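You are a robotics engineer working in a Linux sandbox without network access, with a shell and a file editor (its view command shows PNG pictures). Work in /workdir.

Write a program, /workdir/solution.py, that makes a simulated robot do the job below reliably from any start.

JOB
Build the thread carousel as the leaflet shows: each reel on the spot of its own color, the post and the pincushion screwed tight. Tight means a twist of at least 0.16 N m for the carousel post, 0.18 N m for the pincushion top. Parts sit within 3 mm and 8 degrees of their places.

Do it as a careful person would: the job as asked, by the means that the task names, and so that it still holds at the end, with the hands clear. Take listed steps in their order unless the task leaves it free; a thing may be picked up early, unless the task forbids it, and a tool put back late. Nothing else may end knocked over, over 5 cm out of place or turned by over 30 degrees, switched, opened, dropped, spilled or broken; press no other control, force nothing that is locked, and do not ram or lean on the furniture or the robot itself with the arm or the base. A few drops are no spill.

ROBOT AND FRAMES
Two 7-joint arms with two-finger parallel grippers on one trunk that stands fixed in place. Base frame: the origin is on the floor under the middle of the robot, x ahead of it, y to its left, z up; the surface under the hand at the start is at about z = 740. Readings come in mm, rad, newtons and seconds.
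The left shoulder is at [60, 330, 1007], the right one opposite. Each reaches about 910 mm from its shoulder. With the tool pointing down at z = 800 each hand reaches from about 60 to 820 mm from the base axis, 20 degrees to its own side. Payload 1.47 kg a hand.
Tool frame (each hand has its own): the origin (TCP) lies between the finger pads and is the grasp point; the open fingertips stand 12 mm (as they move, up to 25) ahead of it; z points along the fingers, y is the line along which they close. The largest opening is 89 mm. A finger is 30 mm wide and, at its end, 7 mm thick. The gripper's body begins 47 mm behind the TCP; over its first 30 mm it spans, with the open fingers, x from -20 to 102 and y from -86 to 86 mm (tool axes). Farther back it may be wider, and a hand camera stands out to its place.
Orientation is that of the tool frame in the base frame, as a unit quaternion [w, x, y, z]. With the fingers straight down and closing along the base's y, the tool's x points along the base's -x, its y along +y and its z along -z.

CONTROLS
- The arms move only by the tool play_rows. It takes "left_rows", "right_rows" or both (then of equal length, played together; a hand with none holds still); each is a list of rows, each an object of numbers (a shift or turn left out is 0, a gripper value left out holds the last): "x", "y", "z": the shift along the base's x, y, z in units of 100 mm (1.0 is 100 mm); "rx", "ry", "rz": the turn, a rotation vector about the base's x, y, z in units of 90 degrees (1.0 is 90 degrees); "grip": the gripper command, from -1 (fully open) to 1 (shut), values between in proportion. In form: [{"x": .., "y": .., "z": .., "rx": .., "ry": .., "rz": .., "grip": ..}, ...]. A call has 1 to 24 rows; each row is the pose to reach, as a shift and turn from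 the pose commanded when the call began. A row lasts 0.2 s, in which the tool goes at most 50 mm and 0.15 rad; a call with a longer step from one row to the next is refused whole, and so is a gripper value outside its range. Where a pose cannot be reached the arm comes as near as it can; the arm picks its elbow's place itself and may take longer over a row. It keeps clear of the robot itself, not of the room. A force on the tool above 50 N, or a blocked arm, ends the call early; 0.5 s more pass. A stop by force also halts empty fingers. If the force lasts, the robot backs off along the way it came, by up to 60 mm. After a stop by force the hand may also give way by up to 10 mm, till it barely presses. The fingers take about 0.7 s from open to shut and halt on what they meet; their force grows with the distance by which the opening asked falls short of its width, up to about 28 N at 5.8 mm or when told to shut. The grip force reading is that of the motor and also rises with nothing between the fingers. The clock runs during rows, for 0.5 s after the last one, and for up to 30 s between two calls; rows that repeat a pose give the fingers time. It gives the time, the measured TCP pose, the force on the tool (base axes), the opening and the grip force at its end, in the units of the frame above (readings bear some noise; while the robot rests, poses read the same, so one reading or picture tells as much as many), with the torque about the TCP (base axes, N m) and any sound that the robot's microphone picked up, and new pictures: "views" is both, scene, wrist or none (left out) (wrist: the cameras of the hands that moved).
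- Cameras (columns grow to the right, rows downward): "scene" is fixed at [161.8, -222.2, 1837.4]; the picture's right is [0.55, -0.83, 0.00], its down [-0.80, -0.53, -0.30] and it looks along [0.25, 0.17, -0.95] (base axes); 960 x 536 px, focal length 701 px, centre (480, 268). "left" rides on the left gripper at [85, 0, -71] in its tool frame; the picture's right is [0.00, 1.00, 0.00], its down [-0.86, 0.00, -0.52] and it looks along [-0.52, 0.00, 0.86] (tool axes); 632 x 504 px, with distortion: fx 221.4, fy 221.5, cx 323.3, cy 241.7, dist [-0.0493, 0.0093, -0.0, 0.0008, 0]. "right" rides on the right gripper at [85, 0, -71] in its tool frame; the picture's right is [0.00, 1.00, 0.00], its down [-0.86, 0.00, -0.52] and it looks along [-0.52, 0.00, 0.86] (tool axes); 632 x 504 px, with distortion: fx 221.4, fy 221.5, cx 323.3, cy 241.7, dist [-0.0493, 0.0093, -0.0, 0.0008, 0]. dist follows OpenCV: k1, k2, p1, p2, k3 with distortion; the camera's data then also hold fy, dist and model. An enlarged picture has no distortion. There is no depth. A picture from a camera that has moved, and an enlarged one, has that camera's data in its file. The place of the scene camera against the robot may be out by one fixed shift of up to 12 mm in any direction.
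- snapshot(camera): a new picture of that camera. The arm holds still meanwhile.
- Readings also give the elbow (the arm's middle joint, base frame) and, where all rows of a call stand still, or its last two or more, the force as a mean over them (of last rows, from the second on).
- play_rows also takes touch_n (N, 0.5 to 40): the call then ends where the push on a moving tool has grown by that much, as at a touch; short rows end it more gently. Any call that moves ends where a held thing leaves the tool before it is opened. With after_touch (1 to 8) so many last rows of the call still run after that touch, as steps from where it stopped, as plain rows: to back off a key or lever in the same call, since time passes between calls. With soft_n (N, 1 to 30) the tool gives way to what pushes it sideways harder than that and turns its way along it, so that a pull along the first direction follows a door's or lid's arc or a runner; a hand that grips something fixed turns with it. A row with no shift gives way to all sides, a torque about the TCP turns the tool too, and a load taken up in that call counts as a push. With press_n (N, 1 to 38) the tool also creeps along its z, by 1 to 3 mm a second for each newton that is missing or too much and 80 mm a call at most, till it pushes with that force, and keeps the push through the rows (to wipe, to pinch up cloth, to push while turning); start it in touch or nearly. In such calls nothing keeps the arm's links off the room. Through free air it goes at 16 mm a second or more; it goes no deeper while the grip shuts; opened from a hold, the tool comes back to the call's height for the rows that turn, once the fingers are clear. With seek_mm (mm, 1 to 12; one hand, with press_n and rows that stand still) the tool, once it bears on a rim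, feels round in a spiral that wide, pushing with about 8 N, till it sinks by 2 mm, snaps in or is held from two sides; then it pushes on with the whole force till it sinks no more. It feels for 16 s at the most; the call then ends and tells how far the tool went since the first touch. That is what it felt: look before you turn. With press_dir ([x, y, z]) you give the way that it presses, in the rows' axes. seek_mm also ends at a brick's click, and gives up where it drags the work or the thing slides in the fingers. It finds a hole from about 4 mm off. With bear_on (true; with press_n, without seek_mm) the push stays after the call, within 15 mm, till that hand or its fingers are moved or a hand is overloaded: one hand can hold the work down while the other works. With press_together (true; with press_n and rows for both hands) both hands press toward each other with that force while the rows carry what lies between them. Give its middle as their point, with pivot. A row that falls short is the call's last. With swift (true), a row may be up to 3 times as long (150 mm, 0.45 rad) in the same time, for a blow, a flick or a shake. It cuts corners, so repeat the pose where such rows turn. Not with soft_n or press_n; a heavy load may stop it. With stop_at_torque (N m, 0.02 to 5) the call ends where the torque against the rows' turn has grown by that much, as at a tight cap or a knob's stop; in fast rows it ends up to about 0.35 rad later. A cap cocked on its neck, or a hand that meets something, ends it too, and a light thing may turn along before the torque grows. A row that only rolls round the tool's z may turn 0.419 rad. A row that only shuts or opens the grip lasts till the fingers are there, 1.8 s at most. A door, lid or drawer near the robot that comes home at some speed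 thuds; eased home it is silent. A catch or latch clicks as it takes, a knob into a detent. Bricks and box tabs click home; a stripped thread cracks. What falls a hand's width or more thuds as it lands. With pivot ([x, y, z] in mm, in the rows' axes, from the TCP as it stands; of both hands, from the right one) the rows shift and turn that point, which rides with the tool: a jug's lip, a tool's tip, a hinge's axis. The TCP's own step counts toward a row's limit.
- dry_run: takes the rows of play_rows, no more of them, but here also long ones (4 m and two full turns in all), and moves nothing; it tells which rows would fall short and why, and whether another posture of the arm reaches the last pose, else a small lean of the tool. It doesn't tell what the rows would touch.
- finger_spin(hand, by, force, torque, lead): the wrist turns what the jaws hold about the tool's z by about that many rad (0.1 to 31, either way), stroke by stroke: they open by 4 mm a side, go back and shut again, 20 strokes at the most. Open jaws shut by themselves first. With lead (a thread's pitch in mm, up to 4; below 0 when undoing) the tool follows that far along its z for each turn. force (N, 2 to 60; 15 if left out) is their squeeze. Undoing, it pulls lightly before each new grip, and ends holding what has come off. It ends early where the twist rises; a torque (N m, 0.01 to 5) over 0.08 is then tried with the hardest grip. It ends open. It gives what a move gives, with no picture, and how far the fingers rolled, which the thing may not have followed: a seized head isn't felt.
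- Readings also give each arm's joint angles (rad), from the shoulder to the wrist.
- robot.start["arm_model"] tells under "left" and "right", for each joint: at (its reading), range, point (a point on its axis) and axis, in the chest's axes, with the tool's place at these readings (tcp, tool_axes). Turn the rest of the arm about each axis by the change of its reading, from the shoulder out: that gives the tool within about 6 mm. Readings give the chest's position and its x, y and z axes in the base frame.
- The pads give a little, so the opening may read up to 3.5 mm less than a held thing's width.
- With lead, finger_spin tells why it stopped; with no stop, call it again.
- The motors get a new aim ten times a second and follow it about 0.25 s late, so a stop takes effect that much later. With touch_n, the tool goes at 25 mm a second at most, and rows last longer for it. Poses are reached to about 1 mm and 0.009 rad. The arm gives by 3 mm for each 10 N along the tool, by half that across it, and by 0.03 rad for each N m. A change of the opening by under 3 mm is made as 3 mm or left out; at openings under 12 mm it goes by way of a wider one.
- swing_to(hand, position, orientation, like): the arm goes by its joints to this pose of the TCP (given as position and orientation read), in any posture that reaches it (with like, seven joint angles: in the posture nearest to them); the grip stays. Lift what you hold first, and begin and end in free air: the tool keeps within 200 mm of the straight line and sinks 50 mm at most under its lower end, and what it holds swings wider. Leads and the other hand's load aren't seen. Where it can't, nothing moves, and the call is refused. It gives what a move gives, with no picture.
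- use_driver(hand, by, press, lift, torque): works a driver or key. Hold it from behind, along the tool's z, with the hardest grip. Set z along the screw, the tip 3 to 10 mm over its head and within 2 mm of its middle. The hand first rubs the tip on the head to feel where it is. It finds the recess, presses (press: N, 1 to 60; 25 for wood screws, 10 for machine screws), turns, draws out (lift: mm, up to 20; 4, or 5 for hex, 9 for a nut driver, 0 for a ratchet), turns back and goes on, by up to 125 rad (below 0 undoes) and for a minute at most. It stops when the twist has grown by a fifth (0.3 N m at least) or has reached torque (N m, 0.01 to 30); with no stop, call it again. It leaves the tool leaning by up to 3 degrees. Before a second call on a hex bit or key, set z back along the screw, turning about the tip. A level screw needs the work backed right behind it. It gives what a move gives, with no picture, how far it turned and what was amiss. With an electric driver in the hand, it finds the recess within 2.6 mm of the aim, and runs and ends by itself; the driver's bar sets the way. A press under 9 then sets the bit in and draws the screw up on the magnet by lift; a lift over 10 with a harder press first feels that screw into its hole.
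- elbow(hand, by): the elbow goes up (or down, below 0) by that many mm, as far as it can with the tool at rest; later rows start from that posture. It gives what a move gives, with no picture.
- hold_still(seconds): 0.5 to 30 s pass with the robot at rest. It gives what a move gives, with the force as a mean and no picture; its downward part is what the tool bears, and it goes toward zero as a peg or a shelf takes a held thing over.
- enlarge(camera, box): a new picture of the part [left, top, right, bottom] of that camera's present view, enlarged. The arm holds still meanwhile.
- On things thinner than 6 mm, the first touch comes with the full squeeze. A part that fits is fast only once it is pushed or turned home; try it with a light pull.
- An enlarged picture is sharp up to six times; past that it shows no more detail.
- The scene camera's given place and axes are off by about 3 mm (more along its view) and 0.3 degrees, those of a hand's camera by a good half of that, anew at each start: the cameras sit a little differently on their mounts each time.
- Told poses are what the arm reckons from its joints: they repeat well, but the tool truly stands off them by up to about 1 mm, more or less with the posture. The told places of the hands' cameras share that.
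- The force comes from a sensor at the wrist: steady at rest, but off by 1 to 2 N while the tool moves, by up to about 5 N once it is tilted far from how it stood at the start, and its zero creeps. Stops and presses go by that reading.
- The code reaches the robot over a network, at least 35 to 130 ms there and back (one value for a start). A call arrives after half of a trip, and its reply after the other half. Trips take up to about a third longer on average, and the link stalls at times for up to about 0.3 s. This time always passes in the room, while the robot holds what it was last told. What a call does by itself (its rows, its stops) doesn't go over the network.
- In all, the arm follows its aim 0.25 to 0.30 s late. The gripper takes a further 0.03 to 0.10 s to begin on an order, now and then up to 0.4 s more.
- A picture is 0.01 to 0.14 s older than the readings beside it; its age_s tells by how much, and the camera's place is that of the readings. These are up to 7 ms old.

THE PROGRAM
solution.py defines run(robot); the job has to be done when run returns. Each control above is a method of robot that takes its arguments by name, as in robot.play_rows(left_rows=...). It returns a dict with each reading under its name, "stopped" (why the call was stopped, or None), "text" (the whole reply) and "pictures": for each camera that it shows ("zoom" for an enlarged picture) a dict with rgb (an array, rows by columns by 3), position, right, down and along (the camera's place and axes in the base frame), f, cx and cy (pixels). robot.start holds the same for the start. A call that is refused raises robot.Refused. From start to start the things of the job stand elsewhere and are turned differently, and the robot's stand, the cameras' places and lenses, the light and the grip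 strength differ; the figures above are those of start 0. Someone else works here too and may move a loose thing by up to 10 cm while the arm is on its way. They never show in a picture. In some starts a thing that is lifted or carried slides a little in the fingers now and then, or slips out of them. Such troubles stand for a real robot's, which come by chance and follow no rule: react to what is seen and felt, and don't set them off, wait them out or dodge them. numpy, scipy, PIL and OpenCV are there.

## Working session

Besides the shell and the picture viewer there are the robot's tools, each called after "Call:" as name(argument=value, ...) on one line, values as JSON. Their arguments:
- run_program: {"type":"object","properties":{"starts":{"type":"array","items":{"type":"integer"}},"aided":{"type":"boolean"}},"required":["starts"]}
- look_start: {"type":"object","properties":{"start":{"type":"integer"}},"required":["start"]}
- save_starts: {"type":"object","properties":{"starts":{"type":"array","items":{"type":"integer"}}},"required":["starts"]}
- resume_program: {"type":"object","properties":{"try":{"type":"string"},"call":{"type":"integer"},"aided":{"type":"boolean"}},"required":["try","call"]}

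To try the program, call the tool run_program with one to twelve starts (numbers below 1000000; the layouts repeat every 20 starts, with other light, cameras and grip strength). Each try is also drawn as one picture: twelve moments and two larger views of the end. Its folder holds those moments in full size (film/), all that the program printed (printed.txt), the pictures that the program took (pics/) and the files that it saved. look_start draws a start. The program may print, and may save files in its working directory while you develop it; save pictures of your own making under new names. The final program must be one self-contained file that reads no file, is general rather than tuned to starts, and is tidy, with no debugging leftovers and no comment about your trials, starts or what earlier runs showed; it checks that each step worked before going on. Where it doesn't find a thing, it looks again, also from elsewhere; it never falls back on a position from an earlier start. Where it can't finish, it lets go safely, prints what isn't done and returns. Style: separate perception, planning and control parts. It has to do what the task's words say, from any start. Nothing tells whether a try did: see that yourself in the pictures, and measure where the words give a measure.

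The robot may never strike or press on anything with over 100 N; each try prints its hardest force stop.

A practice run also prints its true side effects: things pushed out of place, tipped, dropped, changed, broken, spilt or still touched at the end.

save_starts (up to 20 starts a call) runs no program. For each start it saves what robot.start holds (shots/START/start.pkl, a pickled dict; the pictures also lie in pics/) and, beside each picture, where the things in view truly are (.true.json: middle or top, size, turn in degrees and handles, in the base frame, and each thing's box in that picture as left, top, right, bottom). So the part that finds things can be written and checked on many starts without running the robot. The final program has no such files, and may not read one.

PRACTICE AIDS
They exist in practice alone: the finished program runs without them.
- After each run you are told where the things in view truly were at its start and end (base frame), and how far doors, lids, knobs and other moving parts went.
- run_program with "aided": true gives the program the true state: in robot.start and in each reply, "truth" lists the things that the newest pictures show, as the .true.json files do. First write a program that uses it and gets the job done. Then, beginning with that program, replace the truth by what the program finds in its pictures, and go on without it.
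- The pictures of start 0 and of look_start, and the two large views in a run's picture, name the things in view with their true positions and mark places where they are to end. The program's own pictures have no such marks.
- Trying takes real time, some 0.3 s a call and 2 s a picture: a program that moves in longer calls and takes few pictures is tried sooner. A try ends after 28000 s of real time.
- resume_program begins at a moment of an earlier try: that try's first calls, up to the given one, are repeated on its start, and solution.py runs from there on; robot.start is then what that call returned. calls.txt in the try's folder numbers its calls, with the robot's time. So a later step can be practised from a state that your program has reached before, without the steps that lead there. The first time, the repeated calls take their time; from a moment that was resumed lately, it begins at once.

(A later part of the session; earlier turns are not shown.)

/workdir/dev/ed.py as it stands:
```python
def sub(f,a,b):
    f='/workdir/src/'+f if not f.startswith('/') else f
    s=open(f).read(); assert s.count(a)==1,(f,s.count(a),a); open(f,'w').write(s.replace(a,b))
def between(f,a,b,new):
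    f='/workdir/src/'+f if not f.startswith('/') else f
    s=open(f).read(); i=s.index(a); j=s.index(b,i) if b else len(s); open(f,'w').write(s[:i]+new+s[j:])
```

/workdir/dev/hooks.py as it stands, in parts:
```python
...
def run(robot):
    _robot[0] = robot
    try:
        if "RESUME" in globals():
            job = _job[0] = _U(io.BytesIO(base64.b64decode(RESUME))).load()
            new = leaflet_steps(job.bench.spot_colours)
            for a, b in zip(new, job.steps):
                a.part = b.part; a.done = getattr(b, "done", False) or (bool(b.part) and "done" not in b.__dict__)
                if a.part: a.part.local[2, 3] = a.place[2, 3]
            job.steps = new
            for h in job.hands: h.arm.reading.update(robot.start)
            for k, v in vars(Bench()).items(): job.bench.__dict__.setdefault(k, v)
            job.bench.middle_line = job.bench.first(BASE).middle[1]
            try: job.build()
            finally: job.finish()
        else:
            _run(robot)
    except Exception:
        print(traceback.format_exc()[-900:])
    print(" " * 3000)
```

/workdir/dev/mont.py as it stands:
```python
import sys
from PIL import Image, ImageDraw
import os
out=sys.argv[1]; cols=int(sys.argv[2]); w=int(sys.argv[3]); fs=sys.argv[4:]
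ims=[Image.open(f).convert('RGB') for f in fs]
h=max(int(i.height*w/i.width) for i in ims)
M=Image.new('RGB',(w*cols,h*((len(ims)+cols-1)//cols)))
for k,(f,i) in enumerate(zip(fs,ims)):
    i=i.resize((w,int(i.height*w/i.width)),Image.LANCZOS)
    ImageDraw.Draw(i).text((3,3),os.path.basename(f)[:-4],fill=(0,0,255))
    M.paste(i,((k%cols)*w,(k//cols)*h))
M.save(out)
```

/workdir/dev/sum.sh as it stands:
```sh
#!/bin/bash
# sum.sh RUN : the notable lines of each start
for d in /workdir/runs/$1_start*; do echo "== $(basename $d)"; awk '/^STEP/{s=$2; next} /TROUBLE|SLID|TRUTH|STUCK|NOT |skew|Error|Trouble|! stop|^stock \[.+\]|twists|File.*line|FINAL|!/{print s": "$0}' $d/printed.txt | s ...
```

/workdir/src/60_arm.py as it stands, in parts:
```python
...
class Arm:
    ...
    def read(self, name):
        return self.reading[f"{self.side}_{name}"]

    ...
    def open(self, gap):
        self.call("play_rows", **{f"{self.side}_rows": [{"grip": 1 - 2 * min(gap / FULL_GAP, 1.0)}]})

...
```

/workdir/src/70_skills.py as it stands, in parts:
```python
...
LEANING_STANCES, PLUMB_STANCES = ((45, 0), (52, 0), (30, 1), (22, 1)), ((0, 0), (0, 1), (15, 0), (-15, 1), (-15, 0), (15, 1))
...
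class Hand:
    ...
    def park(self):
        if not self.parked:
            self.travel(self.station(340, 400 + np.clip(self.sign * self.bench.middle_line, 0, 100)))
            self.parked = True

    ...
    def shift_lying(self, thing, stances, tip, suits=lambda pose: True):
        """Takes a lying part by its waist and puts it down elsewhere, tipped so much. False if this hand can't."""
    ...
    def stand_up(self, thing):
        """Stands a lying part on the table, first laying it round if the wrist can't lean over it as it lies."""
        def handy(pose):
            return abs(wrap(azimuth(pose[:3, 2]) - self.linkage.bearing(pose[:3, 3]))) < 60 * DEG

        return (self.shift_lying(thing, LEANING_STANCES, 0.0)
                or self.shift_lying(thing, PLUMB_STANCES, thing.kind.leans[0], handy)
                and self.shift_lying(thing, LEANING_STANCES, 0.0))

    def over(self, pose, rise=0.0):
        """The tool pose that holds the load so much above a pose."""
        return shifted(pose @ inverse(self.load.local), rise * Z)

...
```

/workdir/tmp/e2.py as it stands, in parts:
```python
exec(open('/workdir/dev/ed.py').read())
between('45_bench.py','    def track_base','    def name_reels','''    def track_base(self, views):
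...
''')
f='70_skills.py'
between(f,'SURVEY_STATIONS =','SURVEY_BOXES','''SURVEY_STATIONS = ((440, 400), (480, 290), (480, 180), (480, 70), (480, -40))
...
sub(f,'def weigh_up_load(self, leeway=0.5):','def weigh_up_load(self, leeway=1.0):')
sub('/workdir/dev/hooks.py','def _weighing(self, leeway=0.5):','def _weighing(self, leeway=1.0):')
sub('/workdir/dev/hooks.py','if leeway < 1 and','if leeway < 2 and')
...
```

```bash
cd /workdir && for s in 10 1; do echo == $s; grep -v "^\[(\|^ *$\|settle\|held\|stroke" runs/034_start$s/printed.txt | cut -c1-200 | head -50; done
```

```text
== 10
stock [] v000
calibrated right [ 0.59 -2.59  1.1 ] [-0.13 -0.09 -0.14] [425.09 -49.79 740.54] 0.16
  elbow right 226.0 [0.778, -1.011, -0.815, 2.428, -0.665, 1.55, -1.293] [340.5, -447.6, 1000.3]
     -> 36.0 [-0.176, -0.609, -0.18, 2.482, -0.108, 1.264, -1.866] [340.7, -447.5, 1000.1]
calibrated left [ 1.96 -1.27  0.64] [ 0.15  0.01 -0.08] [424.73 -49.93 740.04] 0.1
STEP 0 post t=87.5
  elbow left 226.0 [0.873, -1.035, -0.768, 2.47, -0.639, 1.553, -1.148] [340.4, 400.4, 999.8]
     -> 75.0 [0.159, -0.7, -0.319, 2.515, -0.209, 1.304, -1.606] [340.2, 400.0, 1000.0]
 shift lying post right 22 1 50.6 [ 480. -405.  740.] 0.0
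  grip 26.3 [0.3, -0.4, 0.4] [0.616, -0.201, -0.602, 2.962, -1.824, 0.161, -1.229]
  elbow right 94.0 [0.742, -0.983, -0.525, 3.065, -0.88, 0.817, -2.103] [328.1, -262.7, 880.9]
     -> 42.0 [0.548, -0.923, -0.307, 3.089, -0.653, 0.695, -2.255] [328.6, -262.6, 880.9]
  elbow right 125.0 [2.042, -1.105, -2.246, 1.384, 0.082, 1.88, -2.244] [487.1, -416.0, 868.3]
     -> 58.0 [2.351, -0.909, -2.744, 1.363, 0.379, 1.953, -2.506] [487.2, -416.4, 868.7]
  down [-0.02  0.1   0.09] stopped in row 6 (right hand): the force on the tool changed
 posture [2.164, -0.857, -2.454, 1.347, 0.325, 2.033, -2.311]
  elbow right 132.0 [2.0, 0.737, -2.566, 2.464, 0.386, 1.346, -2.354] [340.1, -448.3, 999.9]
     -> 76.0 [2.293, 0.644, -2.782, 2.477, 0.223, 1.286, -2.192] [340.0, -448.4, 999.9]
 pick post right 276 0 36
  grip 8.1 [0.2, -0.6, 0.1] [-0.152, -0.028, -0.026, 2.334, 0.003, 0.834, -1.861]
   loose [ 0.3   0.09 -0.55] [-0.09  0.07 -0.  ] 0.69
   loose [ 0.88 -0.6  -0.41] [-0.39  0.04 -0.01] 0.70
  above [ 0.73 -0.46 16.76]
  in [ 0.43 -0.46  4.86] [-0.4, -1.0, 0.5] 8.1 True
  twists 0.55 0.33 idle 0.02 [1.1, -2.0, 6.8] [432.3, -43.7, 855.5]
  base (array([-0.11, -0.21,  0.28]), array([ 0., -0., -0.])) 0.62
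STEP 1 blue reel t=228.5
 pick blue reel left 60 0 54
  grip 31.6 [0.2, 0.2, 0.2] [0.447, 0.297, -0.209, 2.255, 0.115, 0.595, -1.946]
  above [-0.42  0.18 39.09]
  in [-0.12 -0.32 -0.21] [0.4, 0.0, 1.0] 31.6 False
STEP 2 teal reel t=256.0
  elbow left 112.0 [0.346, -0.745, -0.461, 2.506, -0.312, 1.339, -1.501] [339.9, 400.2, 999.7]
     -> 44.0 [0.002, -0.672, -0.195, 2.517, -0.126, 1.29, -1.689] [340.0, 399.6, 1000.0]
NOT done: teal reel, green reel, yellow reel, orange reel, red reel, pink reel, purple reel, upper tier, black bobbin, black bobbin, white bobbin, white bobbin, thimble, thimble, ribbon roll, tape mea
Traceback (most recent call last):
  File "solution.py", line 1982, in run
    _run(robot)
    ~~~~^^^^^^^
  File "solution.py", line 1904, in run
    job.build()
    ~~~~~~~~~^^
  File "solution.py", line 1877, in build
    self.persist(partial(self.do, step))
    ~~~~~~~~~~~~^^^^^^^^^^^^^^^^^^^^^^^^
  File "solution.py", line 1821, in persist
    return action()
  File "solution.py", line 1859, in do
    checkpoint(self, step)
    ~~~~~~~~~~^^^^^^^^^^^^
== 1
stock [] v000
calibrated right [-0.69 -1.83 -1.66] [-0.    0.08  0.04] [425.14  -0.26 739.91] 0.11
  elbow right 222.0 [0.862, -1.019, -0.761, 2.468, -0.63, 1.548, -1.154] [340.1, -400.1, 1000.1]
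     -> 59.0 [0.08, -0.681, -0.255, 2.515, -0.169, 1.297, -1.642] [340.3, -399.6, 999.8]
calibrated left [-1.39 -1.5  -2.3 ] [-0.13  0.05  0.02] [425.43   0.52 739.76] 0.12
STEP 0 post t=87.2
  elbow left 210.0 [0.796, -0.981, -0.738, 2.477, -0.593, 1.51, -1.203] [340.0, 402.3, 999.8]
     -> 46.0 [0.002, -0.672, -0.204, 2.517, -0.131, 1.288, -1.689] [340.3, 402.0, 1000.0]
 shift lying post right 0 0 50.6 [ 395.32 -366.27  759.91] 1.6301375213627038
  grip 26.5 [0.0, -0.1, 0.1] [-0.072, 0.178, -0.112, 2.492, 0.047, 0.473, -0.307]
   loose [-0.15  0.11 -0.23] [-0.   -0.19 -0.05] 0.66
  down [ 0.84 -0.31  0.01] stopped in row 5 (right hand): the force on the tool changed
TROUBLE: neither hand can stand the post up.
  base (array([ 0.14, -0.02, -0.09]), array([0., 0., 0.])) 0.71
stock [] v033
[]
STEP 0 post t=139.3
 shift lying post right 30 1 50.6 [ 480. -390.  740.] 0.0
  grip 26.5 [0.1, 0.1, 0.2] [-0.281, 0.353, -0.117, 2.211, 0.407, 1.045, 0.367]
  down [ 0.1  -0.57  0.17] stopped in row 5 (right hand): the force on the tool changed
 pick post right 60 0 36
  grip 8.2 [0.3, 0.0, 0.3] [-0.112, -0.04, -0.03, 2.346, -0.002, 0.834, 1.951]
   loose [-0.19 -0.03  0.04] [0.29 0.01 0.  ] 0.70
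  above [-0.64 -0.54 16.64]
  in [-0.14 -0.07  5.24] [-0.3, -0.1, 0.2] 8.2 True
  twists 0.55 0.39 idle -0.03 [-0.1, -0.7, 7.0] [432.2, -7.0, 854.9]
  base (array([-0.09,  0.01,  0.16]), array([-0., -0.,  0.])) 0.62
STEP 1 blue reel t=292.7
 pick blue reel left 72 0 54
  grip 31.2 [0.0, 0.5, 0.0] [0.319, -0.239, -0.262, 2.902, -0.136, 0.478, -1.698]
  above [-0.23 -0.13 38.93]
  in [-0.23 -0.03 -0.47] [0.0, 0.3, 0.1] 31.2 False
STEP 2 teal reel t=319.5
  elbow left 80.0 [0.183, -0.703, -0.344, 2.513, -0.227, 1.307, -1.593] [339.8, 402.3, 999.6]
     -> 47.0 [0.01, -0.672, -0.209, 2.517, -0.136, 1.288, -1.686] [340.1, 402.2, 999.7]
NOT done: teal reel, green reel, yellow reel, orange reel, red reel, pink reel, purple reel, upper tier, black bobbin, black bobbin, white bobbin, white bobbin, thimble, thimble, ribbon roll, tape mea
Traceback (most recent call last):
  File "solution.py", line 1982, in run
    _run(robot)
    ~~~~^^^^^^^
  File "solution.py", line 1904, in run
    job.build()
    ~~~~~~~~~^^
  File "solution.py", line 1877, in build
    self.persist(partial(self.do, step))
    ~~~~~~~~~~~~^^^^^^^^^^^^^^^^^^^^^^^^
  File "solution.py", line 1821, in persist
    return action()
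  File "solution.py", line 1859, in do
    checkpoint(self, step)
```

```bash
cd /workdir && cat > tmp/e3.py <<'EOF'
exec(open('/workdir/dev/ed.py').read())
between('70_skills.py','        return (self.shift_lying(thing, LEANING_STANCES, 0.0)\n','    def over(','''        if self.shift_lying(thing, LEANING_STANCES, 0.0):
            return True
        if not self.shift_lying(thing, PLUMB_STANCES, thing.kind.leans[0], handy):
            return False
        self.park()
        return self.shift_lying(thing, LEANING_STANCES, 0.0)

''')
sub('/workdir/dev/hooks.py','''    except Exception:
''','''    except SystemError:
        pass
    except Exception:
''')
EOF
python tmp/e3.py && dev/build.sh && sed -i 's/|!\/{print/|!|done|built|posture\/{print/' dev/sum.sh
```

```text
1989 solution.py
```

Call:
run_program(starts=[12,13,14,15,16,17,18,19], aided=true)

```text
start 12: the program ran to its end; ended at 806 s after 644 calls; force stops 0; side effects: none; picture: runs/035_start12/film.png
truly, at the start (base frame, mm): quilting thread reel middle [344.0, 236.0, 763.0], turned 123.0 degrees; quilting thread reel middle [269.0, 12.0, 763.0], turned -158.0 degrees; quilting thread reel middle [275.0, 228.0, 763.0], turned -149.0 degrees; quilting thread reel middle [506.0, 329.0, 763.0], turned -176.0 degrees; quilting thread reel middle [596.0, 85.0, 763.0], turned -93.0 degrees; quilting thread reel middle [537.0, 399.0, 763.0], turned -125.0 degrees; quilting thread reel middle [505.0, 484.0, 763.0], turned 52.0 degrees; quilting thread reel middle [359.0, 350.0, 763.0], turned -150.0 degrees; upper tier middle [487.0, -240.0, 751.0], turned -92.0 degrees; brass thimble middle [311.0, -127.0, 751.0], turned 25.0 degrees; wound bobbin middle [667.0,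 -168.0, 746.0], turned -72.0 degrees; wound bobbin middle [245.0, -85.0, 746.0], turned 116.0 degrees; brass thimble middle [316.0, -383.0, 751.0], turned -147.0 degrees; wound bobbin middle [267.0, -426.0, 746.0], turned -164.0 degrees; wound bobbin middle [243.0, -261.0, 746.0], turned -54.0 degrees; ribbon roll middle [307.0, -310.0, 750.0], turned 29.0 degrees
truly, at the end (base frame, mm): quilting thread reel middle [351.0, 50.0, 787.0], turned -142.0 degrees; quilting thread reel middle [372.0, -3.0, 787.0], turned 178.0 degrees; quilting thread reel middle [425.0, -24.0, 787.0], turned -150.0 degrees; quilting thread reel middle [478.0, -2.0, 787.0], turned 97.0 degrees; quilting thread reel middle [499.0, 49.0, 787.0], turned -34.0 degrees; quilting thread reel middle [477.0, 102.0, 787.0], turned -113.0 degrees; quilting thread reel middle [424.0, 123.0, 787.0], turned 48.0 degrees; quilting thread reel middle [373.0, 102.0, 787.0], turned 114.0 degrees; upper tier middle [425.0, 50.0, 860.0], turned -90.0 degrees; brass thimble middle [470.0, 49.0, 867.0], turned 25.0 degrees; wound bobbin middle [448.0, 11.0, 862.0], turned 103.0 degrees; brass thimble middle [380.0, 49.0, 867.0], turned -87.0 degrees; wound bobbin middle [447.0, 88.0, 862.0], turned -91.0 degrees; wound bobbin middle [403.0, 88.0, 862.0], turned -67.0 degrees; ribbon roll middle [425.0, 50.0, 881.0], turned 66.0 degrees; rolled tape measure middle [425.0, 50.0, 901.0], turned -108.0 degrees

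start 13: the program ran to its end; ended at 825 s after 638 calls; force stops 0; side effects: none; picture: runs/035_start13/film.png
truly, at the start (base frame, mm): quilting thread reel middle [323.0, 255.0, 763.0], turned -90.0 degrees; quilting thread reel middle [358.0, 305.0, 763.0], turned -171.0 degrees; quilting thread reel middle [482.0, 312.0, 763.0], turned 110.0 degrees; quilting thread reel middle [432.0, 497.0, 763.0], turned 60.0 degrees; quilting thread reel middle [358.0, 200.0, 763.0], turned -90.0 degrees; quilting thread reel middle [679.0, 155.0, 763.0], turned -148.0 degrees; quilting thread reel middle [386.0, 406.0, 763.0], turned 80.0 degrees; quilting thread reel middle [518.0, 197.0, 763.0], turned 13.0 degrees; upper tier middle [519.0, -135.0, 751.0], turned 93.0 degrees; brass thimble middle [282.0, -166.0, 751.0], turned -103.0 degrees; wound bobbin middle [317.0, -103.0, 746.0], turned -69.0 degrees; wound bobbin middle [313.0, 70.0, 746.0], turned 100.0 degrees; brass thimble middle [730.0, -252.0, 751.0], turned -60.0 degrees; wound bobbin middle [414.0, -174.0, 746.0], turned -173.0 degrees; wound bobbin middle [411.0, -115.0, 746.0], turned -26.0 degrees; ribbon roll middle [388.0, -235.0, 750.0], turned 5.0 degrees
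truly, at the end (base frame, mm): quilting thread reel middle [402.0, 50.0, 787.0], turned -165.0 degrees; quilting thread reel middle [423.0, -2.0, 787.0], turned -41.0 degrees; quilting thread reel middle [475.0, -24.0, 787.0], turned 35.0 degrees; quilting thread reel middle [528.0, -3.0, 787.0], turned -27.0 degrees; quilting thread reel middle [549.0, 50.0, 787.0], turned -34.0 degrees; quilting thread reel middle [528.0, 103.0, 787.0], turned -114.0 degrees; quilting thread reel middle [476.0, 124.0, 787.0], turned -31.0 degrees; quilting thread reel middle [423.0, 102.0, 787.0], turned -61.0 degrees; upper tier middle [475.0, 50.0, 860.0], turned 90.0 degrees; brass thimble middle [431.0, 50.0, 867.0], turned -90.0 degrees; wound bobbin middle [453.0, 11.0, 862.0], turned -68.0 degrees; wound bobbin middle [453.0, 88.0, 862.0], turned 136.0 degrees; brass thimble middle [520.0, 51.0, 867.0], turned -23.0 degrees; wound bobbin middle [497.0, 89.0, 862.0], turned -161.0 degrees; wound bobbin middle [498.0, 12.0, 862.0], turned -14.0 degrees; ribbon roll middle [476.0, 50.0, 881.0], turned 29.0 degrees

start 14: the program ran to its end; ended at 799 s after 617 calls; force stops 0; side effects: none; picture: runs/035_start14/film.png
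truly, at the start (base frame, mm): quilting thread reel middle [529.0, 232.0, 763.0], turned -51.0 degrees; quilting thread reel middle [487.0, 296.0, 763.0], turned -3.0 degrees; quilting thread reel middle [405.0, 258.0, 763.0], turned 26.0 degrees; quilting thread reel middle [392.0, 178.0, 763.0], turned 80.0 degrees; quilting thread reel middle [354.0, -141.0, 763.0], turned 154.0 degrees; quilting thread reel middle [589.0, 310.0, 763.0], turned 61.0 degrees; quilting thread reel middle [694.0, 151.0, 763.0], turned -98.0 degrees; quilting thread reel middle [683.0, 223.0, 763.0], turned 21.0 degrees; upper tier middle [595.0, -276.0, 751.0], turned -91.0 degrees; brass thimble middle [386.0, 23.0, 751.0], turned 137.0 degrees; wound bobbin middle [699.0, -12.0, 746.0], turned -108.0 degrees; wound bobbin middle [388.0, -429.0, 746.0], turned -104.0 degrees; brass thimble middle [389.0, -380.0, 751.0], turned -76.0 degrees; wound bobbin middle [443.0, -226.0, 746.0], turned 73.0 degrees; wound bobbin middle [703.0, -187.0, 746.0], turned 140.0 degrees; ribbon roll middle [479.0, -521.0, 750.0], turned 70.0 degrees
truly, at the end (base frame, mm): quilting thread reel middle [451.0, -50.0, 787.0], turned -139.0 degrees; quilting thread reel middle [473.0, -102.0, 787.0], turned 90.0 degrees; quilting thread reel middle [525.0, -124.0, 787.0], turned -50.0 degrees; quilting thread reel middle [578.0, -102.0, 787.0], turned 140.0 degrees; quilting thread reel middle [599.0, -50.0, 787.0], turned 151.0 degrees; quilting thread reel middle [578.0, 2.0, 787.0], turned 70.0 degrees; quilting thread reel middle [525.0, 24.0, 787.0], turned -88.0 degrees; quilting thread reel middle [472.0, 2.0, 787.0], turned -18.0 degrees; upper tier middle [525.0, -50.0, 860.0], turned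 -90.0 degrees; brass thimble middle [480.0, -50.0, 867.0], turned 138.0 degrees; wound bobbin middle [502.0, -89.0, 862.0], turned -95.0 degrees; wound bobbin middle [502.0, -11.0, 862.0], turned -57.0 degrees; brass thimble middle [569.0, -50.0, 867.0], turned -74.0 degrees; wound bobbin middle [547.0, -11.0, 862.0], turned 98.0 degrees; wound bobbin middle [547.0, -89.0, 862.0], turned 152.0 degrees; ribbon roll middle [526.0, -50.0, 881.0], turned 130.0 degrees

start 15: the program ran to its end; ended at 1344 s after 967 calls; force stops 0; side effects: none; picture: runs/035_start15/film.png
truly, at the start (base frame, mm): quilting thread reel middle [483.0, 378.0, 763.0], turned -4.0 degrees; quilting thread reel middle [297.0, 417.0, 763.0], turned 55.0 degrees; quilting thread reel middle [421.0, 437.0, 763.0], turned 163.0 degrees; quilting thread reel middle [498.0, 482.0, 763.0], turned 75.0 degrees; quilting thread reel middle [457.0, 301.0, 763.0], turned -7.0 degrees; quilting thread reel middle [335.0, 535.0, 763.0], turned 80.0 degrees; quilting thread reel middle [376.0, -56.0, 763.0], turned 140.0 degrees; quilting thread reel middle [669.0, 469.0, 763.0], turned -152.0 degrees; upper tier middle [498.0, -135.0, 751.0], turned -92.0 degrees; brass thimble middle [300.0, -91.0, 751.0], turned 62.0 degrees; wound bobbin middle [284.0, -333.0, 746.0], turned 152.0 degrees; wound bobbin middle [246.0, -178.0, 746.0], turned -143.0 degrees; brass thimble middle [241.0, 59.0, 751.0], turned 4.0 degrees; wound bobbin middle [341.0, 244.0, 746.0], turned -95.0 degrees; wound bobbin middle [682.0, -243.0, 746.0], turned 131.0 degrees; ribbon roll middle [499.0, -373.0, 750.0], turned -23.0 degrees
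truly, at the end (base frame, mm): quilting thread reel middle [474.0, 149.0, 787.0], turned 124.0 degrees; quilting thread reel middle [420.0, 169.0, 787.0], turned -11.0 degrees; quilting thread reel middle [368.0, 145.0, 787.0], turned -74.0 degrees; quilting thread reel middle [349.0, 91.0, 787.0], turned -144.0 degrees; quilting thread reel middle [373.0, 40.0, 787.0], turned -96.0 degrees; quilting thread reel middle [426.0, 20.0, 787.0], turned -81.0 degrees; quilting thread reel middle [478.0, 44.0, 787.0], turned -99.0 degrees; quilting thread reel middle [498.0, 98.0, 787.0], turned -12.0 degrees; upper tier middle [423.0, 95.0, 860.0], turned 139.0 degrees; brass thimble middle [394.0, 60.0, 867.0], turned -66.0 degrees; wound bobbin middle [438.0, 52.0, 862.0], turned 96.0 degrees; wound bobbin middle [468.0, 86.0, 862.0], turned 96.0 degrees; brass thimble middle [454.0, 127.0, 867.0], turned -105.0 degrees; wound bobbin middle [409.0, 137.0, 862.0], turned 116.0 degrees; wound bobbin middle [379.0, 103.0, 862.0], turned 40.0 degrees; ribbon roll middle [423.0, 95.0, 881.0], turned -102.0 degrees

start 16: the program ran to its end; ended at 162 s after 106 calls; force stops 0; side effects: pressed on yard fence with the arm or base; picture: runs/035_start16/film.png
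truly, at the start (base frame, mm): quilting thread reel middle [455.0, 270.0, 763.0], turned -127.0 degrees; quilting thread reel middle [246.0, 363.0, 763.0], turned -92.0 degrees; quilting thread reel middle [460.0, 465.0, 763.0], turned 97.0 degrees; quilting thread reel middle [241.0, 503.0, 763.0], turned -141.0 degrees; quilting thread reel middle [588.0, 387.0, 763.0], turned -88.0 degrees; quilting thread reel middle [340.0, 274.0, 763.0], turned -18.0 degrees; quilting thread reel middle [481.0, 394.0, 763.0], turned -7.0 degrees; quilting thread reel middle [383.0, 402.0, 763.0], turned -5.0 degrees; upper tier middle [482.0, -168.0, 751.0], turned 110.0 degrees; brass thimble middle [507.0, -52.0, 751.0], turned 6.0 degrees; wound bobbin middle [429.0, -58.0, 746.0], turned 164.0 degrees; wound bobbin middle [269.0, -27.0, 746.0], turned 14.0 degrees; brass thimble middle [328.0, -274.0, 751.0], turned 73.0 degrees; wound bobbin middle [588.0, -69.0, 746.0], turned -44.0 degrees; wound bobbin middle [637.0, -199.0, 746.0], turned 121.0 degrees; ribbon roll middle [306.0, -348.0, 750.0], turned 82.0 degrees
truly, at the end (base frame, mm): quilting thread reel middle [455.0, 270.0, 763.0], turned -127.0 degrees; quilting thread reel middle [246.0, 363.0, 763.0], turned -92.0 degrees; quilting thread reel middle [460.0, 465.0, 763.0], turned 97.0 degrees; quilting thread reel middle [241.0, 503.0, 763.0], turned -141.0 degrees; quilting thread reel middle [588.0, 387.0, 763.0], turned -88.0 degrees; quilting thread reel middle [340.0, 274.0, 763.0], turned -18.0 degrees; quilting thread reel middle [481.0, 394.0, 763.0], turned -7.0 degrees; quilting thread reel middle [383.0, 402.0, 763.0], turned -5.0 degrees; upper tier middle [482.0, -168.0, 751.0], turned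 110.0 degrees; brass thimble middle [507.0, -52.0, 751.0], turned 6.0 degrees; wound bobbin middle [429.0, -58.0, 746.0], turned 164.0 degrees; wound bobbin middle [269.0, -27.0, 746.0], turned 14.0 degrees; brass thimble middle [328.0, -274.0, 751.0], turned 73.0 degrees; wound bobbin middle [588.0, -69.0, 746.0], turned -44.0 degrees; wound bobbin middle [637.0, -199.0, 746.0], turned 121.0 degrees; ribbon roll middle [306.0, -348.0, 750.0], turned 82.0 degrees

start 17: the program ran to its end; ended at 987 s after 718 calls; force stops 0; side effects: none; picture: runs/035_start17/film.png
truly, at the start (base frame, mm): quilting thread reel middle [577.0, 159.0, 763.0], turned 46.0 degrees; quilting thread reel middle [386.0, 393.0, 763.0], turned -63.0 degrees; quilting thread reel middle [424.0, 211.0, 763.0], turned 133.0 degrees; quilting thread reel middle [481.0, 374.0, 763.0], turned -128.0 degrees; quilting thread reel middle [553.0, 334.0, 763.0], turned -119.0 degrees; quilting thread reel middle [324.0, 50.0, 763.0], turned -93.0 degrees; quilting thread reel middle [500.0, 194.0, 763.0], turned 149.0 degrees; quilting thread reel middle [413.0, 297.0, 763.0], turned -2.0 degrees; upper tier middle [625.0, -274.0, 751.0], turned -14.0 degrees; brass thimble middle [446.0, -214.0, 751.0], turned 49.0 degrees; wound bobbin middle [390.0, 2.0, 746.0], turned 169.0 degrees; wound bobbin middle [324.0, -217.0, 746.0], turned 7.0 degrees; brass thimble middle [627.0, -154.0, 751.0], turned 63.0 degrees; wound bobbin middle [363.0, -186.0, 746.0], turned -89.0 degrees; wound bobbin middle [348.0, -13.0, 746.0], turned -13.0 degrees; ribbon roll middle [370.0, -363.0, 750.0], turned 163.0 degrees
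truly, at the end (base frame, mm): quilting thread reel middle [450.0, 1.0, 787.0], turned 131.0 degrees; quilting thread reel middle [472.0, -51.0, 787.0], turned 21.0 degrees; quilting thread reel middle [525.0, -73.0, 787.0], turned 73.0 degrees; quilting thread reel middle [577.0, -52.0, 787.0], turned 147.0 degrees; quilting thread reel middle [598.0, 0.0, 787.0], turned -83.0 degrees; quilting thread reel middle [577.0, 53.0, 787.0], turned -32.0 degrees; quilting thread reel middle [525.0, 75.0, 787.0], turned 72.0 degrees; quilting thread reel middle [472.0, 53.0, 787.0], turned -50.0 degrees; upper tier middle [525.0, 1.0, 860.0], turned 30.0 degrees; brass thimble middle [569.0, 0.0, 867.0], turned 60.0 degrees; wound bobbin middle [502.0, -38.0, 862.0], turned 180.0 degrees; wound bobbin middle [546.0, -38.0, 862.0], turned 19.0 degrees; brass thimble middle [480.0, 1.0, 867.0], turned 97.0 degrees; wound bobbin middle [547.0, 39.0, 862.0], turned -78.0 degrees; wound bobbin middle [502.0, 39.0, 862.0], turned -26.0 degrees; ribbon roll middle [525.0, 0.0, 881.0], turned -137.0 degrees

start 18: the program ran to its end; ended at 920 s after 676 calls; force stops 0; side effects: none; picture: runs/035_start18/film.png
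truly, at the start (base frame, mm): quilting thread reel middle [372.0, 425.0, 763.0], turned -47.0 degrees; quilting thread reel middle [312.0, 526.0, 763.0], turned 32.0 degrees; quilting thread reel middle [557.0, 418.0, 763.0], turned -142.0 degrees; quilting thread reel middle [420.0, 502.0, 763.0], turned -61.0 degrees; quilting thread reel middle [587.0, 355.0, 763.0], turned -143.0 degrees; quilting thread reel middle [369.0, 335.0, 763.0], turned 130.0 degrees; quilting thread reel middle [559.0, 493.0, 763.0], turned -9.0 degrees; quilting thread reel middle [692.0, 516.0, 763.0], turned 29.0 degrees; upper tier middle [658.0, -162.0, 751.0], turned -176.0 degrees; brass thimble middle [349.0, -3.0, 751.0], turned 174.0 degrees; wound bobbin middle [289.0, 145.0, 746.0], turned 113.0 degrees; wound bobbin middle [327.0, 60.0, 746.0], turned -8.0 degrees; brass thimble middle [302.0, -268.0, 751.0], turned 72.0 degrees; wound bobbin middle [402.0, -29.0, 746.0], turned 160.0 degrees; wound bobbin middle [371.0, -257.0, 746.0], turned 135.0 degrees; ribbon roll middle [491.0, -189.0, 750.0], turned -127.0 degrees
truly, at the end (base frame, mm): quilting thread reel middle [401.0, 150.0, 787.0], turned -143.0 degrees; quilting thread reel middle [422.0, 97.0, 787.0], turned 90.0 degrees; quilting thread reel middle [475.0, 76.0, 787.0], turned 146.0 degrees; quilting thread reel middle [527.0, 98.0, 787.0], turned -157.0 degrees; quilting thread reel middle [549.0, 150.0, 787.0], turned -56.0 degrees; quilting thread reel middle [528.0, 202.0, 787.0], turned 142.0 degrees; quilting thread reel middle [475.0, 224.0, 787.0], turned -83.0 degrees; quilting thread reel middle [423.0, 202.0, 787.0], turned -67.0 degrees; upper tier middle [475.0, 150.0, 860.0], turned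 -159.0 degrees; brass thimble middle [432.0, 157.0, 867.0], turned 155.0 degrees; wound bobbin middle [447.0, 115.0, 862.0], turned 104.0 degrees; wound bobbin middle [491.0, 108.0, 862.0], turned 17.0 degrees; brass thimble middle [519.0, 143.0, 867.0], turned 100.0 degrees; wound bobbin middle [504.0, 184.0, 862.0], turned 115.0 degrees; wound bobbin middle [459.0, 191.0, 862.0], turned 162.0 degrees; ribbon roll middle [474.0, 150.0, 881.0], turned -100.0 degrees

start 19: the program ran to its end; ended at 745 s after 590 calls; force stops 0; side effects: none; picture: runs/035_start19/film.png
truly, at the start (base frame, mm): quilting thread reel middle [423.0, 175.0, 763.0], turned 44.0 degrees; quilting thread reel middle [552.0, 145.0, 763.0], turned 71.0 degrees; quilting thread reel middle [549.0, 244.0, 763.0], turned -140.0 degrees; quilting thread reel middle [344.0, 118.0, 763.0], turned -174.0 degrees; quilting thread reel middle [613.0, 255.0, 763.0], turned -180.0 degrees; quilting thread reel middle [509.0, 334.0, 763.0], turned -83.0 degrees; quilting thread reel middle [368.0, 428.0, 763.0], turned 149.0 degrees; quilting thread reel middle [672.0, 215.0, 763.0], turned -45.0 degrees; upper tier middle [557.0, -222.0, 751.0], turned -176.0 degrees; brass thimble middle [390.0, -317.0, 751.0], turned -21.0 degrees; wound bobbin middle [370.0, -87.0, 746.0], turned 135.0 degrees; wound bobbin middle [649.0, -351.0, 746.0], turned -154.0 degrees; brass thimble middle [648.0, -245.0, 751.0], turned 164.0 degrees; wound bobbin middle [416.0, -253.0, 746.0], turned 123.0 degrees; wound bobbin middle [571.0, -466.0, 746.0], turned -141.0 degrees; ribbon roll middle [482.0, -333.0, 750.0], turned 15.0 degrees
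truly, at the end (base frame, mm): quilting thread reel middle [451.0, 1.0, 787.0], turned -29.0 degrees; quilting thread reel middle [472.0, -52.0, 787.0], turned 179.0 degrees; quilting thread reel middle [524.0, -73.0, 787.0], turned 160.0 degrees; quilting thread reel middle [577.0, -52.0, 787.0], turned 137.0 degrees; quilting thread reel middle [598.0, 0.0, 787.0], turned -168.0 degrees; quilting thread reel middle [577.0, 52.0, 787.0], turned -71.0 degrees; quilting thread reel middle [525.0, 74.0, 787.0], turned 159.0 degrees; quilting thread reel middle [472.0, 53.0, 787.0], turned -141.0 degrees; upper tier middle [524.0, 0.0, 860.0], turned -150.0 degrees; brass thimble middle [479.0, 0.0, 867.0], turned 28.0 degrees; wound bobbin middle [502.0, -39.0, 862.0], turned 135.0 degrees; wound bobbin middle [547.0, -38.0, 862.0], turned -118.0 degrees; brass thimble middle [568.0, 0.0, 867.0], turned -159.0 degrees; wound bobbin middle [546.0, 39.0, 862.0], turned 123.0 degrees; wound bobbin middle [501.0, 39.0, 862.0], turned -81.0 degrees; ribbon roll middle [525.0, 0.0, 881.0], turned 63.0 degrees
```

```bash
cd /workdir; dev/sum.sh 035 170 26
```

```text
== 035_start12
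0: twists 0.55 0.31 idle -0.06 [-0.2, -1.9, 7.2] [431.7, 43.5, 854.8]
2: SLID [-0.81 -0.42 -0.44] [-0.16 0.01 0. ] 0.93
4: ! stop 296.0 stopped in row 3 (left hand): the held thing left the tool; the commanded pose is now the measured one
4: TROUBLE: the left hand was stopped: stopped in row 3 (left hand): the held thing left the tool; the commanded pose is now the measured one.
8: SLID [-0.13 -0.32 14.35] [ 0.13 -1.05 0.01] 0.93
8: TRUTH quilting thread reel true-new [ 0.82 0.34 -0.17] true-old [ 0.8 0.67 -14.52] tilt 1 est 1.2 0.2
16: skew -0.019086438706176278
18: twists 1.85 0.46 [2.8, -0.1, -0.4]
18: FINAL skew 0.0942740310019458
18: The carousel is built.
== 035_start13
0: twists 0.55 0.44 idle -0.01 [-0.1, -2.4, 7.0] [474.7, 41.4, 856.2]
5: TROUBLE: the orange reel is not where it was.
5: SLID [-0.2 1.19 0.34] [-0.07 0.1 -0. ] 0.91
5: TRUTH quilting thread reel true-new [-0.06 0.29 -0.34] true-old [-0.08 -0.91 -0.69] tilt 0 est 0.0 0.1
16: skew 0.3435358653505173
16: STUCK 52.131269870632195
16: ! 695.0 {'the right tool went since the first touch': [-0.3, -0.4, -40.0]}
16: ! stop 695.0 stopped in row 2 (right hand): it sank and bears again, or is held from two sides; the commanded pose is now the measured one
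18: twists 1.85 0.26 [-3.0, 1.9, 1.2]
18: twists 0.35 0.36 [-3.2, 1.3, 1.3]
18: FINAL skew 0.43517826404769294
18: The carousel is built.
== 035_start14
0: twists 0.55 0.29 idle -0.0 [-2.9, -2.6, 7.0] [528.7, -58.1, 854.9]
15: SLID [-0.24 0.03 -1.11] [-0.1 0.19 -0. ] 0.95
15: TRUTH brass thimble true-new [0.38 0.25 0.21] true-old [0.55 0.43 1.32] tilt 0 est 0.3 0.1
16: skew 0.5961246630926937
18: twists 1.85 0.3 [-0.8, 0.4, 0.2]
18: FINAL skew 0.8535842844455023
18: The carousel is built.
== 035_start15
: stock ['post', 'reel'] v000
: stock ['post', 'reel'] v020
: stock ['reel'] v040
0: TROUBLE: something is in the way of the post.
0: SLID [3.55 1.18 3.48] [ 0.18 -11.31 1.2 ] 0.57
0: TRUTH ribbon roll true-new [ -41.18 -107.59 -128.31] true-old [ -41.47 -102.75 -126.7 ] tilt 0 est 11.3 0.1
0: twists 0.55 0.29 idle 0.04 [-3.1, -3.2, 8.2] [431.0, 92.2, 855.6]
4: SLID [0.77 0.8 0. ] [-0.24 -0.14 -0. ] 0.95
4: TRUTH quilting thread reel true-new [ 0.73 0.31 -0.18] true-old [-0.36 0.11 -0.18] tilt 0 est 0.4 0.3
14: SLID [-0.67 0.41 -0.6 ] [-0.35 0.37 0.04] 0.93
15: SLID [-0.78 0.34 -0.09] [-0.11 0.72 0.01] 0.92
16: skew 0.48944649586319217
16: ! 790.9 {'the right tool went since the first touch': [-0.2, -1.0, -40.0]}
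16: ! stop 790.9 stopped in row 2 (right hand): it sank and bears again, or is held from two sides; the commanded pose is now the measured one
17: ! 822.3 {'the right tool went since the first touch': [0.1, -1.0, -20.3]}
17: ! stop 822.3 stopped in row 2 (right hand): it sank and bears again, or is held from two sides; the commanded pose is now the measured one
18: SLID [-0.46 0.2 -0.9 ] [ 1.04 -0.14 -0.02] 0.78
18: TRUTH ribbon roll true-new [ -9.39 -6.25 -87.25] true-old [ -9.13 -5.83 -86.35] tilt 0 est 1.1 0.1
18: twists 1.85 0.09 [-10.2, 6.3, 8.5]
18: twists 0.7 0.05 [-7.3, 7.1, 7.2]
18: twists 0.7 0.15 [-2.0, -1.8, -0.7]
18: twists 0.35 0.52 [-0.5, -1.4, -0.4]
18: NOT SEATED?
18: NOT SEATED?
18: NOT SEATED?
18: NOT SEATED?
== 035_start16
0: posture [-1.278, -0.457, 2.47, 1.943, -0.644, 1.698, 2.391]
0: ! 131.9 {'the right upper arm leant on something, up to 45 N': '', 'hardest press of base, trunk or arm so far': '44 N', 'stops so far': 1}
0: ! stop 131.9 stopped in row 22 (right hand): the arm was blocked; the commanded pose is now the measured one
0: TROUBLE: the right hand was stopped: stopped in row 22 (right hand): the arm was blocked; the commanded pose is now the measured one.
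0: ! 133.0 {'the right upper arm leant on something, up to 44 N': '', 'hardest press of base, trunk or arm so far': '44 N', 'stops so far': 1}
0: ! 135.9 {'the right upper arm leant on something, up to 102 N': '', 'hardest press of base, trunk or arm so far': '100 N', 'stops so far': 2}
0: ! stop 135.9 stopped in row 2 (right hand): the arm was blocked (upper arm on something outside); the commanded pose is now the measured one
0: TROUBLE: the right hand was stopped: stopped in row 2 (right hand): the arm was blocked (upper arm on something outside); the commanded pose is now the measured one.
0: ! 136.9 {'the right upper arm leant on something, up to 69 N': '', 'hardest press of base, trunk or arm so far': '100 N', 'stops so far': 2}
0: ! 139.8 {'the right upper arm leant on something, up to 83 N': '', 'hardest press of base, trunk or arm so far': '100 N', 'stops so far': 3}
0: ! stop 139.8 stopped in row 2 (right hand): the arm was blocked (upper arm on something outside); the commanded pose is now the measured one
0: TROUBLE: the right hand was stopped: stopped in row 2 (right hand): the arm was blocked (upper arm on something outside); the commanded pose is now the measured one.
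0: ! 140.8 {'the right upper arm leant on something, up to 78 N': '', 'hardest press of base, trunk or arm so far': '100 N', 'stops so far': 3}
0: ! 143.8 {'the right upper arm leant on something, up to 100 N': '', 'hardest press of base, trunk or arm so far': '100 N', 'stops so far': 4}
0: ! stop 143.8 stopped in row 2 (right hand): the arm was blocked (upper arm on something outside); the commanded pose is now the measured one
0: TROUBLE: the right hand was stopped: stopped in row 2 (right hand): the arm was blocked (upper arm on something outside); the commanded pose is now the measured one.
0: ! 144.9 {'the right upper arm leant on something, up to 86 N': '', 'hardest press of base, trunk or arm so far': '100 N', 'stops so far': 4}
0: ! 145.8 {'the right upper arm leant on something, up to 84 N': '', 'hardest press of base, trunk or arm so far': '100 N', 'stops so far': 5}
0: ! stop 145.8 stopped in row 2 (right hand): the arm was blocked (upper arm on something outside); the commanded pose is now the measured one
0: TROUBLE: the right hand was stopped: stopped in row 2 (right hand): the arm was blocked (upper arm on something outside); the commanded pose is now the measured one.
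0: ! 146.8 {'the right upper arm leant on something, up to 93 N': '', 'hardest press of base, trunk or arm so far': '100 N', 'stops so far': 5}
0: ! 149.5 {'the right upper arm leant on something, up to 128 N': '', 'hardest press of base, trunk or arm so far': '128 N', 'stops so far': 6}
0: ! stop 149.5 stopped in row 2 (right hand): the arm was blocked (upper arm on something outside); the commanded pose is now the measured one
0: TROUBLE: the right hand was stopped: stopped in row 2 (right hand): the arm was blocked (upper arm on something outside); the commanded pose is now the measured one.
0: ! 150.6 {'the right upper arm leant on something, up to 114 N': '', 'hardest press of base, trunk or arm so far': '128 N', 'stops so far': 7}
0: ! stop 150.6 stopped in row 1 (right hand): the arm was blocked (upper arm on something outside); the commanded pose is now the measured one
== 035_start17
0: twists 0.55 0.3 idle 0.05 [-1.9, -1.0, 6.5] [528.2, -7.1, 855.4]
6: TROUBLE: the red reel is not where it was.
7: ! stop 483.6 stopped in row 7 (left hand): the held thing left the tool; the commanded pose is now the measured one
7: TROUBLE: the left hand was stopped: stopped in row 7 (left hand): the held thing left the tool; the commanded pose is now the measured one.
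7: posture [-1.602, -0.553, 2.538, 2.161, -0.782, 1.25, 2.522]
8: SLID [-0.08 0.43 -4.18] [-0.02 0.29 -0.01] 0.94
8: TRUTH quilting thread reel true-new [-0.18 -0.03 -0.14] true-old [-0.37 0.38 4.04] tilt 0 est 0.2 0.1
9: ! 675.1 {'the right tool went since the first touch': [-0.4, -0.6, -62.4]}
9: ! stop 675.1 stopped in row 2 (right hand): it sank and bears again, or is held from two sides; the commanded pose is now the measured one
10: SLID [ 0.29 1.56 -0.35] [-0.16 0.1 0. ] 0.81
10: TRUTH wound bobbin true-new [ 0.44 -0.7 0.32] true-old [0.85 0.83 0.67] tilt 0 est 0.2 0.0
13: SLID [-0.14 -0.51 -1.18] [0.03 0.15 0.04] 0.76
13: TRUTH wound bobbin true-new [ 0.36 0.15 -0.08] true-old [ 0.69 -0.25 1.11] tilt 0 est 0.1 0.1
15: SLID [-0.21 -0.34 -1.94] [ 0.08 0.38 -0.01] 0.97
15: TRUTH brass thimble true-new [-0.25 0.17 0.22] true-old [-0.36 -0.2 2.17] tilt 0 est 0.6 0.2
16: skew -0.25851863421651855
18: twists 1.85 0.46 [0.9, -2.9, 0.2]
18: FINAL skew -0.3784269651212204
18: The carousel is built.
== 035_start18
0: SLID [-0.02 0.28 0.73] [-0. -0.18 -0.13] 0.69
0: twists 0.55 0.27 idle -0.03 [-0.8, -1.3, 7.0] [476.8, 141.9, 853.7]
2: TROUBLE: the teal reel is not where it was.
9: ! 559.1 {'the right tool went since the first touch': [-0.7, -1.5, -0.5]}
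9: ! stop 559.1 stopped in row 2 (right hand): it sank and bears again, or is held from two sides; the commanded pose is now the measured one
9: STUCK 61.60012286245808
9: SLID [ 0.81 0.1 -0.85] [ 0.24 -0.75 0.72] 0.63
9: TRUTH upper tier true-new [-0.62 -0.05 0.32] true-old [-1.24 0.48 1.18] tilt 1 est 0.6 0.2
16: skew 11.243501139751423
16: skew 0.6007573107627594
18: twists 1.85 0.4 [-2.2, 0.4, 1.5]
18: FINAL skew -9.149143735484284
18: The carousel is built.
== 035_start19
0: twists 0.55 0.34 idle -0.04 [-2.1, -3.2, 5.5] [528.7, -8.4, 855.5]
2: SLID [ 0.3 -0.09 -1.24] [-0. 0.05 -0. ] 0.94
2: TRUTH quilting thread reel true-new [ 0.03 0.42 -0.29] true-old [0.33 0.32 0.95] tilt 0 est 0.1 0.2
7: STUCK 33.58730926919122
16: skew 0.1166364518926633
18: twists 1.85 0.83 [-0.6, -0.4, -0.1]
18: FINAL skew 0.46741484318651255
18: The carousel is built.
```

```bash
cd /workdir && awk '/^STEP 9 /{p=1} p' runs/035_start18/printed.txt | grep -v "^ *$" | grep "STEP\|settle upper\|skew\|stroke\|twists\|pick\|  in\|SEEK\|lower\|elbow" | sed 's/  */ /g' | cut -c1-150
```

```text
STEP 9 upper tier t=527.5
 pick upper tier right 300 0 52
 settle upper tier v102 [ 658. -162.07 739.93] [-0.16 -1.05 -0.07] -0.0 0.81 0.88
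 lower 848.5 [475.29 150.44 910.92] [-0.6, -0.6, 0.1]
 lower 848.5 [475.39 150.54 910.82] [-0.5, -0.6, 0.1]
 SEEK [475.3 149.46 910.43] [1.2, 0.2, -1.1] 559.1 stopped in row 2 (right hand): it sank and bears again, or is held from two sides; the commanded po
 in [ 0.01 -0.43 61.6 ] [1.2, 0.2, -1.1] 29.2 True
 in [0.17 0. 0.15] [-0.1, -0.2, -0.1] 29.2 False
 settle upper tier v110 [475.66 149.8 848.75] [ 0.31 -0.04 0.01] 0.4 0.58 0.89
STEP 10 black bobbin t=573.3
 pick black bobbin right 288 0 43
 settle upper tier v114 [475.85 149.6 848.88] [-0.05 -0.42 0.01] 10.4 0.92 0.90
 in [-0.15 0.08 0.19] [-0.1, -0.3, 0.0] 20.8 False
STEP 11 black bobbin t=599.5
 pick black bobbin left 24 0 43
 settle upper tier v120 [475.63 150.11 848.9 ] [0.03 0.02 0.01] -0.0 0.83 0.87
 in [ 0.54 -0.18 0.09] [0.4, -0.4, 1.8] 20.4 False
STEP 12 white bobbin t=628.6
 pick white bobbin right 324 0 43
 settle upper tier v126 [475.74 149.35 848.88] [-0.05 0.01 0. ] -0.1 0.81 0.78
 in [-0.13 0.2 0.07] [-0.3, -0.2, 0.6] 20.8 False
STEP 13 white bobbin t=658.5
 elbow right 99.0 [0.291, -0.73, -0.417, 2.51, -0.286, 1.328, -1.527] [340.0, -400.4, 999.8]
 pick white bobbin left 24 0 43
 settle upper tier v132 [475.46 149.57 848.95] [-0.01 -0.16 0. ] 0.2 0.81 0.83
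 in [ 0.03 -0.17 0.02] [0.6, -0.6, 2.5] 20.8 False
STEP 14 thimble t=687.6
 pick thimble right 300 0 40
 settle upper tier v138 [475.14 149.75 848.92] [-0.38 0.25 0.01] 0.4 0.73 0.87
 in [0.33 0.07 0.25] [-0.1, -0.1, 1.0] 18.4 False
STEP 15 thimble t=714.5
 pick thimble right 336 0 40
 settle upper tier v144 [475.62 149.8 848.82] [0.48 0.06 0.02] 0.1 0.72 0.78
 in [-0.25 0.53 0.13] [-0.2, -0.2, 0.0] 18.8 False
STEP 16 ribbon roll t=739.4
 settle upper tier v149 [475.7 149.87 848.99] [-0.19 -0.08 0.01] -0.1 0.69 0.82
 skew 11.243501139751423
 settle upper tier v150 [474.94 149.32 848.98] [-0.76 -0.55 -0. ] 0.1 0.70 0.69
 settle upper tier v153 [475.32 148.9 848.85] [ 1.28 0.7 -0. ] 0.8 0.60 0.74
 skew 0.6007573107627594
 pick ribbon roll right 180 0 74
 lower 870.6 [475.39 149.85 910.14] [0.0, 0.2, -0.4]
 in [0.05 0.39 1.14] [0.3, 0.5, 0.1] 50.0 False
STEP 17 tape measure t=789.1
 pick tape measure right 192 0 70
 in [-0.41 -0.09 0. ] [-0.2, 0.0, 1.2] 46.8 False
STEP 18 pincushion t=813.5
 elbow right 195.0 [0.735, -0.932, -0.705, 2.484, -0.55, 1.475, -1.244] [339.7, -400.6, 999.6]
 pick pincushion left 60 0 75.6
 in [ 0.38 -0.05 2.96] [0.7, -0.3, 0.8] 52.8 True
 stroke True [475.2, 150.3, 956.6] 52.8 [1.1, -0.6, 0.6] [0.19, 0.35, -0.03]
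 stroke True [475.0, 150.1, 956.2] 52.4 [1.7, -1.0, 0.7] [0.23, 0.38, -0.02]
 stroke True [475.1, 150.3, 955.7] 52.8 [0.4, 0.0, 3.3] [0.04, 0.15, 0.02]
 stroke True [474.8, 150.1, 954.6] 52.8 [0.7, 0.0, 0.7] [0.16, 0.3, -0.03]
 twists 1.85 0.4 [-2.2, 0.4, 1.5]
 settle upper tier v174 [475.48 149.66 848.95] [ 0.06 0.07 -0. ] -9.7 0.63 0.51
FINAL skew -9.149143735484284
 elbow left 121.0 [0.227, -0.642, -0.621, 2.4, -0.367, 1.312, -1.763] [340.2, 500.0, 1000.1]
```

```bash
cd /workdir && R=runs/035_start18; python dev/mont.py tmp/m.png 4 380 $R/v102.jpg $R/v103.jpg $R/v105.jpg $R/v108.jpg $R/v110.jpg $R/v114.jpg $R/v153.jpg $R/v174.jpg; awk '/^STEP 9 /{p=1} /^STEP 10/{p=0} p' $R/printed.txt | grep "held\|loose\|SLID\|above" | cut -c1-150;  awk '/^STEP 0 /{p=1} /^STEP 1 /{p=0} p' $R/printed.txt | grep "stroke\|twists\|base\|  in" | cut -c1-150
```

```text
  held v103 [-0.03  0.16  0.01] 0.87 0.74
  held v106 [ 0.18 -0.02  0.  ] 0.64 0.84
   loose [ 0.17 -0.05 -0.01] [-0.11  0.04 -0.84] 0.65
  above [ 0.4  -0.25 76.99]
   ! stop 559.1 stopped in row 2 (right hand): it sank and bears again, or is held from two sides; the commanded pose is now the measured one
   SEEK [475.3  149.46 910.43] [1.2, 0.2, -1.1] 559.1 stopped in row 2 (right hand): it sank and bears again, or is held from two sides; the commanded
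  held v109 [ 0.73  0.09 -0.39] 0.45 0.81
   SLID [ 0.81  0.1  -0.85] [ 0.24 -0.75  0.72] 0.63
  above [ 0.09 -0.33 77.15]
  settle base v036 [474.59 149.95 739.87] [-0.68 -0.3  -0.13] 0.0 0.93 0.51
  in [ 0.38 -0.61  4.87] [-0.2, -0.4, -0.1] 7.6 True
  stroke True [475.3, 149.6, 911.0] 8.0 [2.2, -1.9, -0.2] [-0.02, -0.02, 0.02]
  stroke True [475.1, 150.3, 910.0] 7.6 [0.4, -0.1, 0.0] [-0.02, -0.03, 0.0]
  stroke True [475.2, 150.1, 909.0] 7.6 [2.6, 2.3, -0.1] [0.01, -0.04, 0.03]
  stroke True [475.1, 149.9, 908.0] 7.6 [2.0, -1.4, 3.4] [0.02, 0.03, 0.02]
  stroke True [475.0, 150.1, 907.2] 7.6 [1.2, -0.5, 2.8] [-0.01, -0.03, 0.02]
  stroke True [474.8, 151.5, 906.4] 8.0 [3.1, 2.4, 0.0] [0.08, -0.09, 0.03]
  stroke True [475.1, 149.9, 906.3] 8.0 [-0.7, 0.3, 0.1] [-0.02, -0.03, -0.02]
  twists 0.55 0.27 idle -0.03 [-0.8, -1.3, 7.0] [476.8, 141.9, 853.7]
  base (array([-0.36, -0.57,  0.38]), array([-0.,  0.,  0.])) 0.61
```

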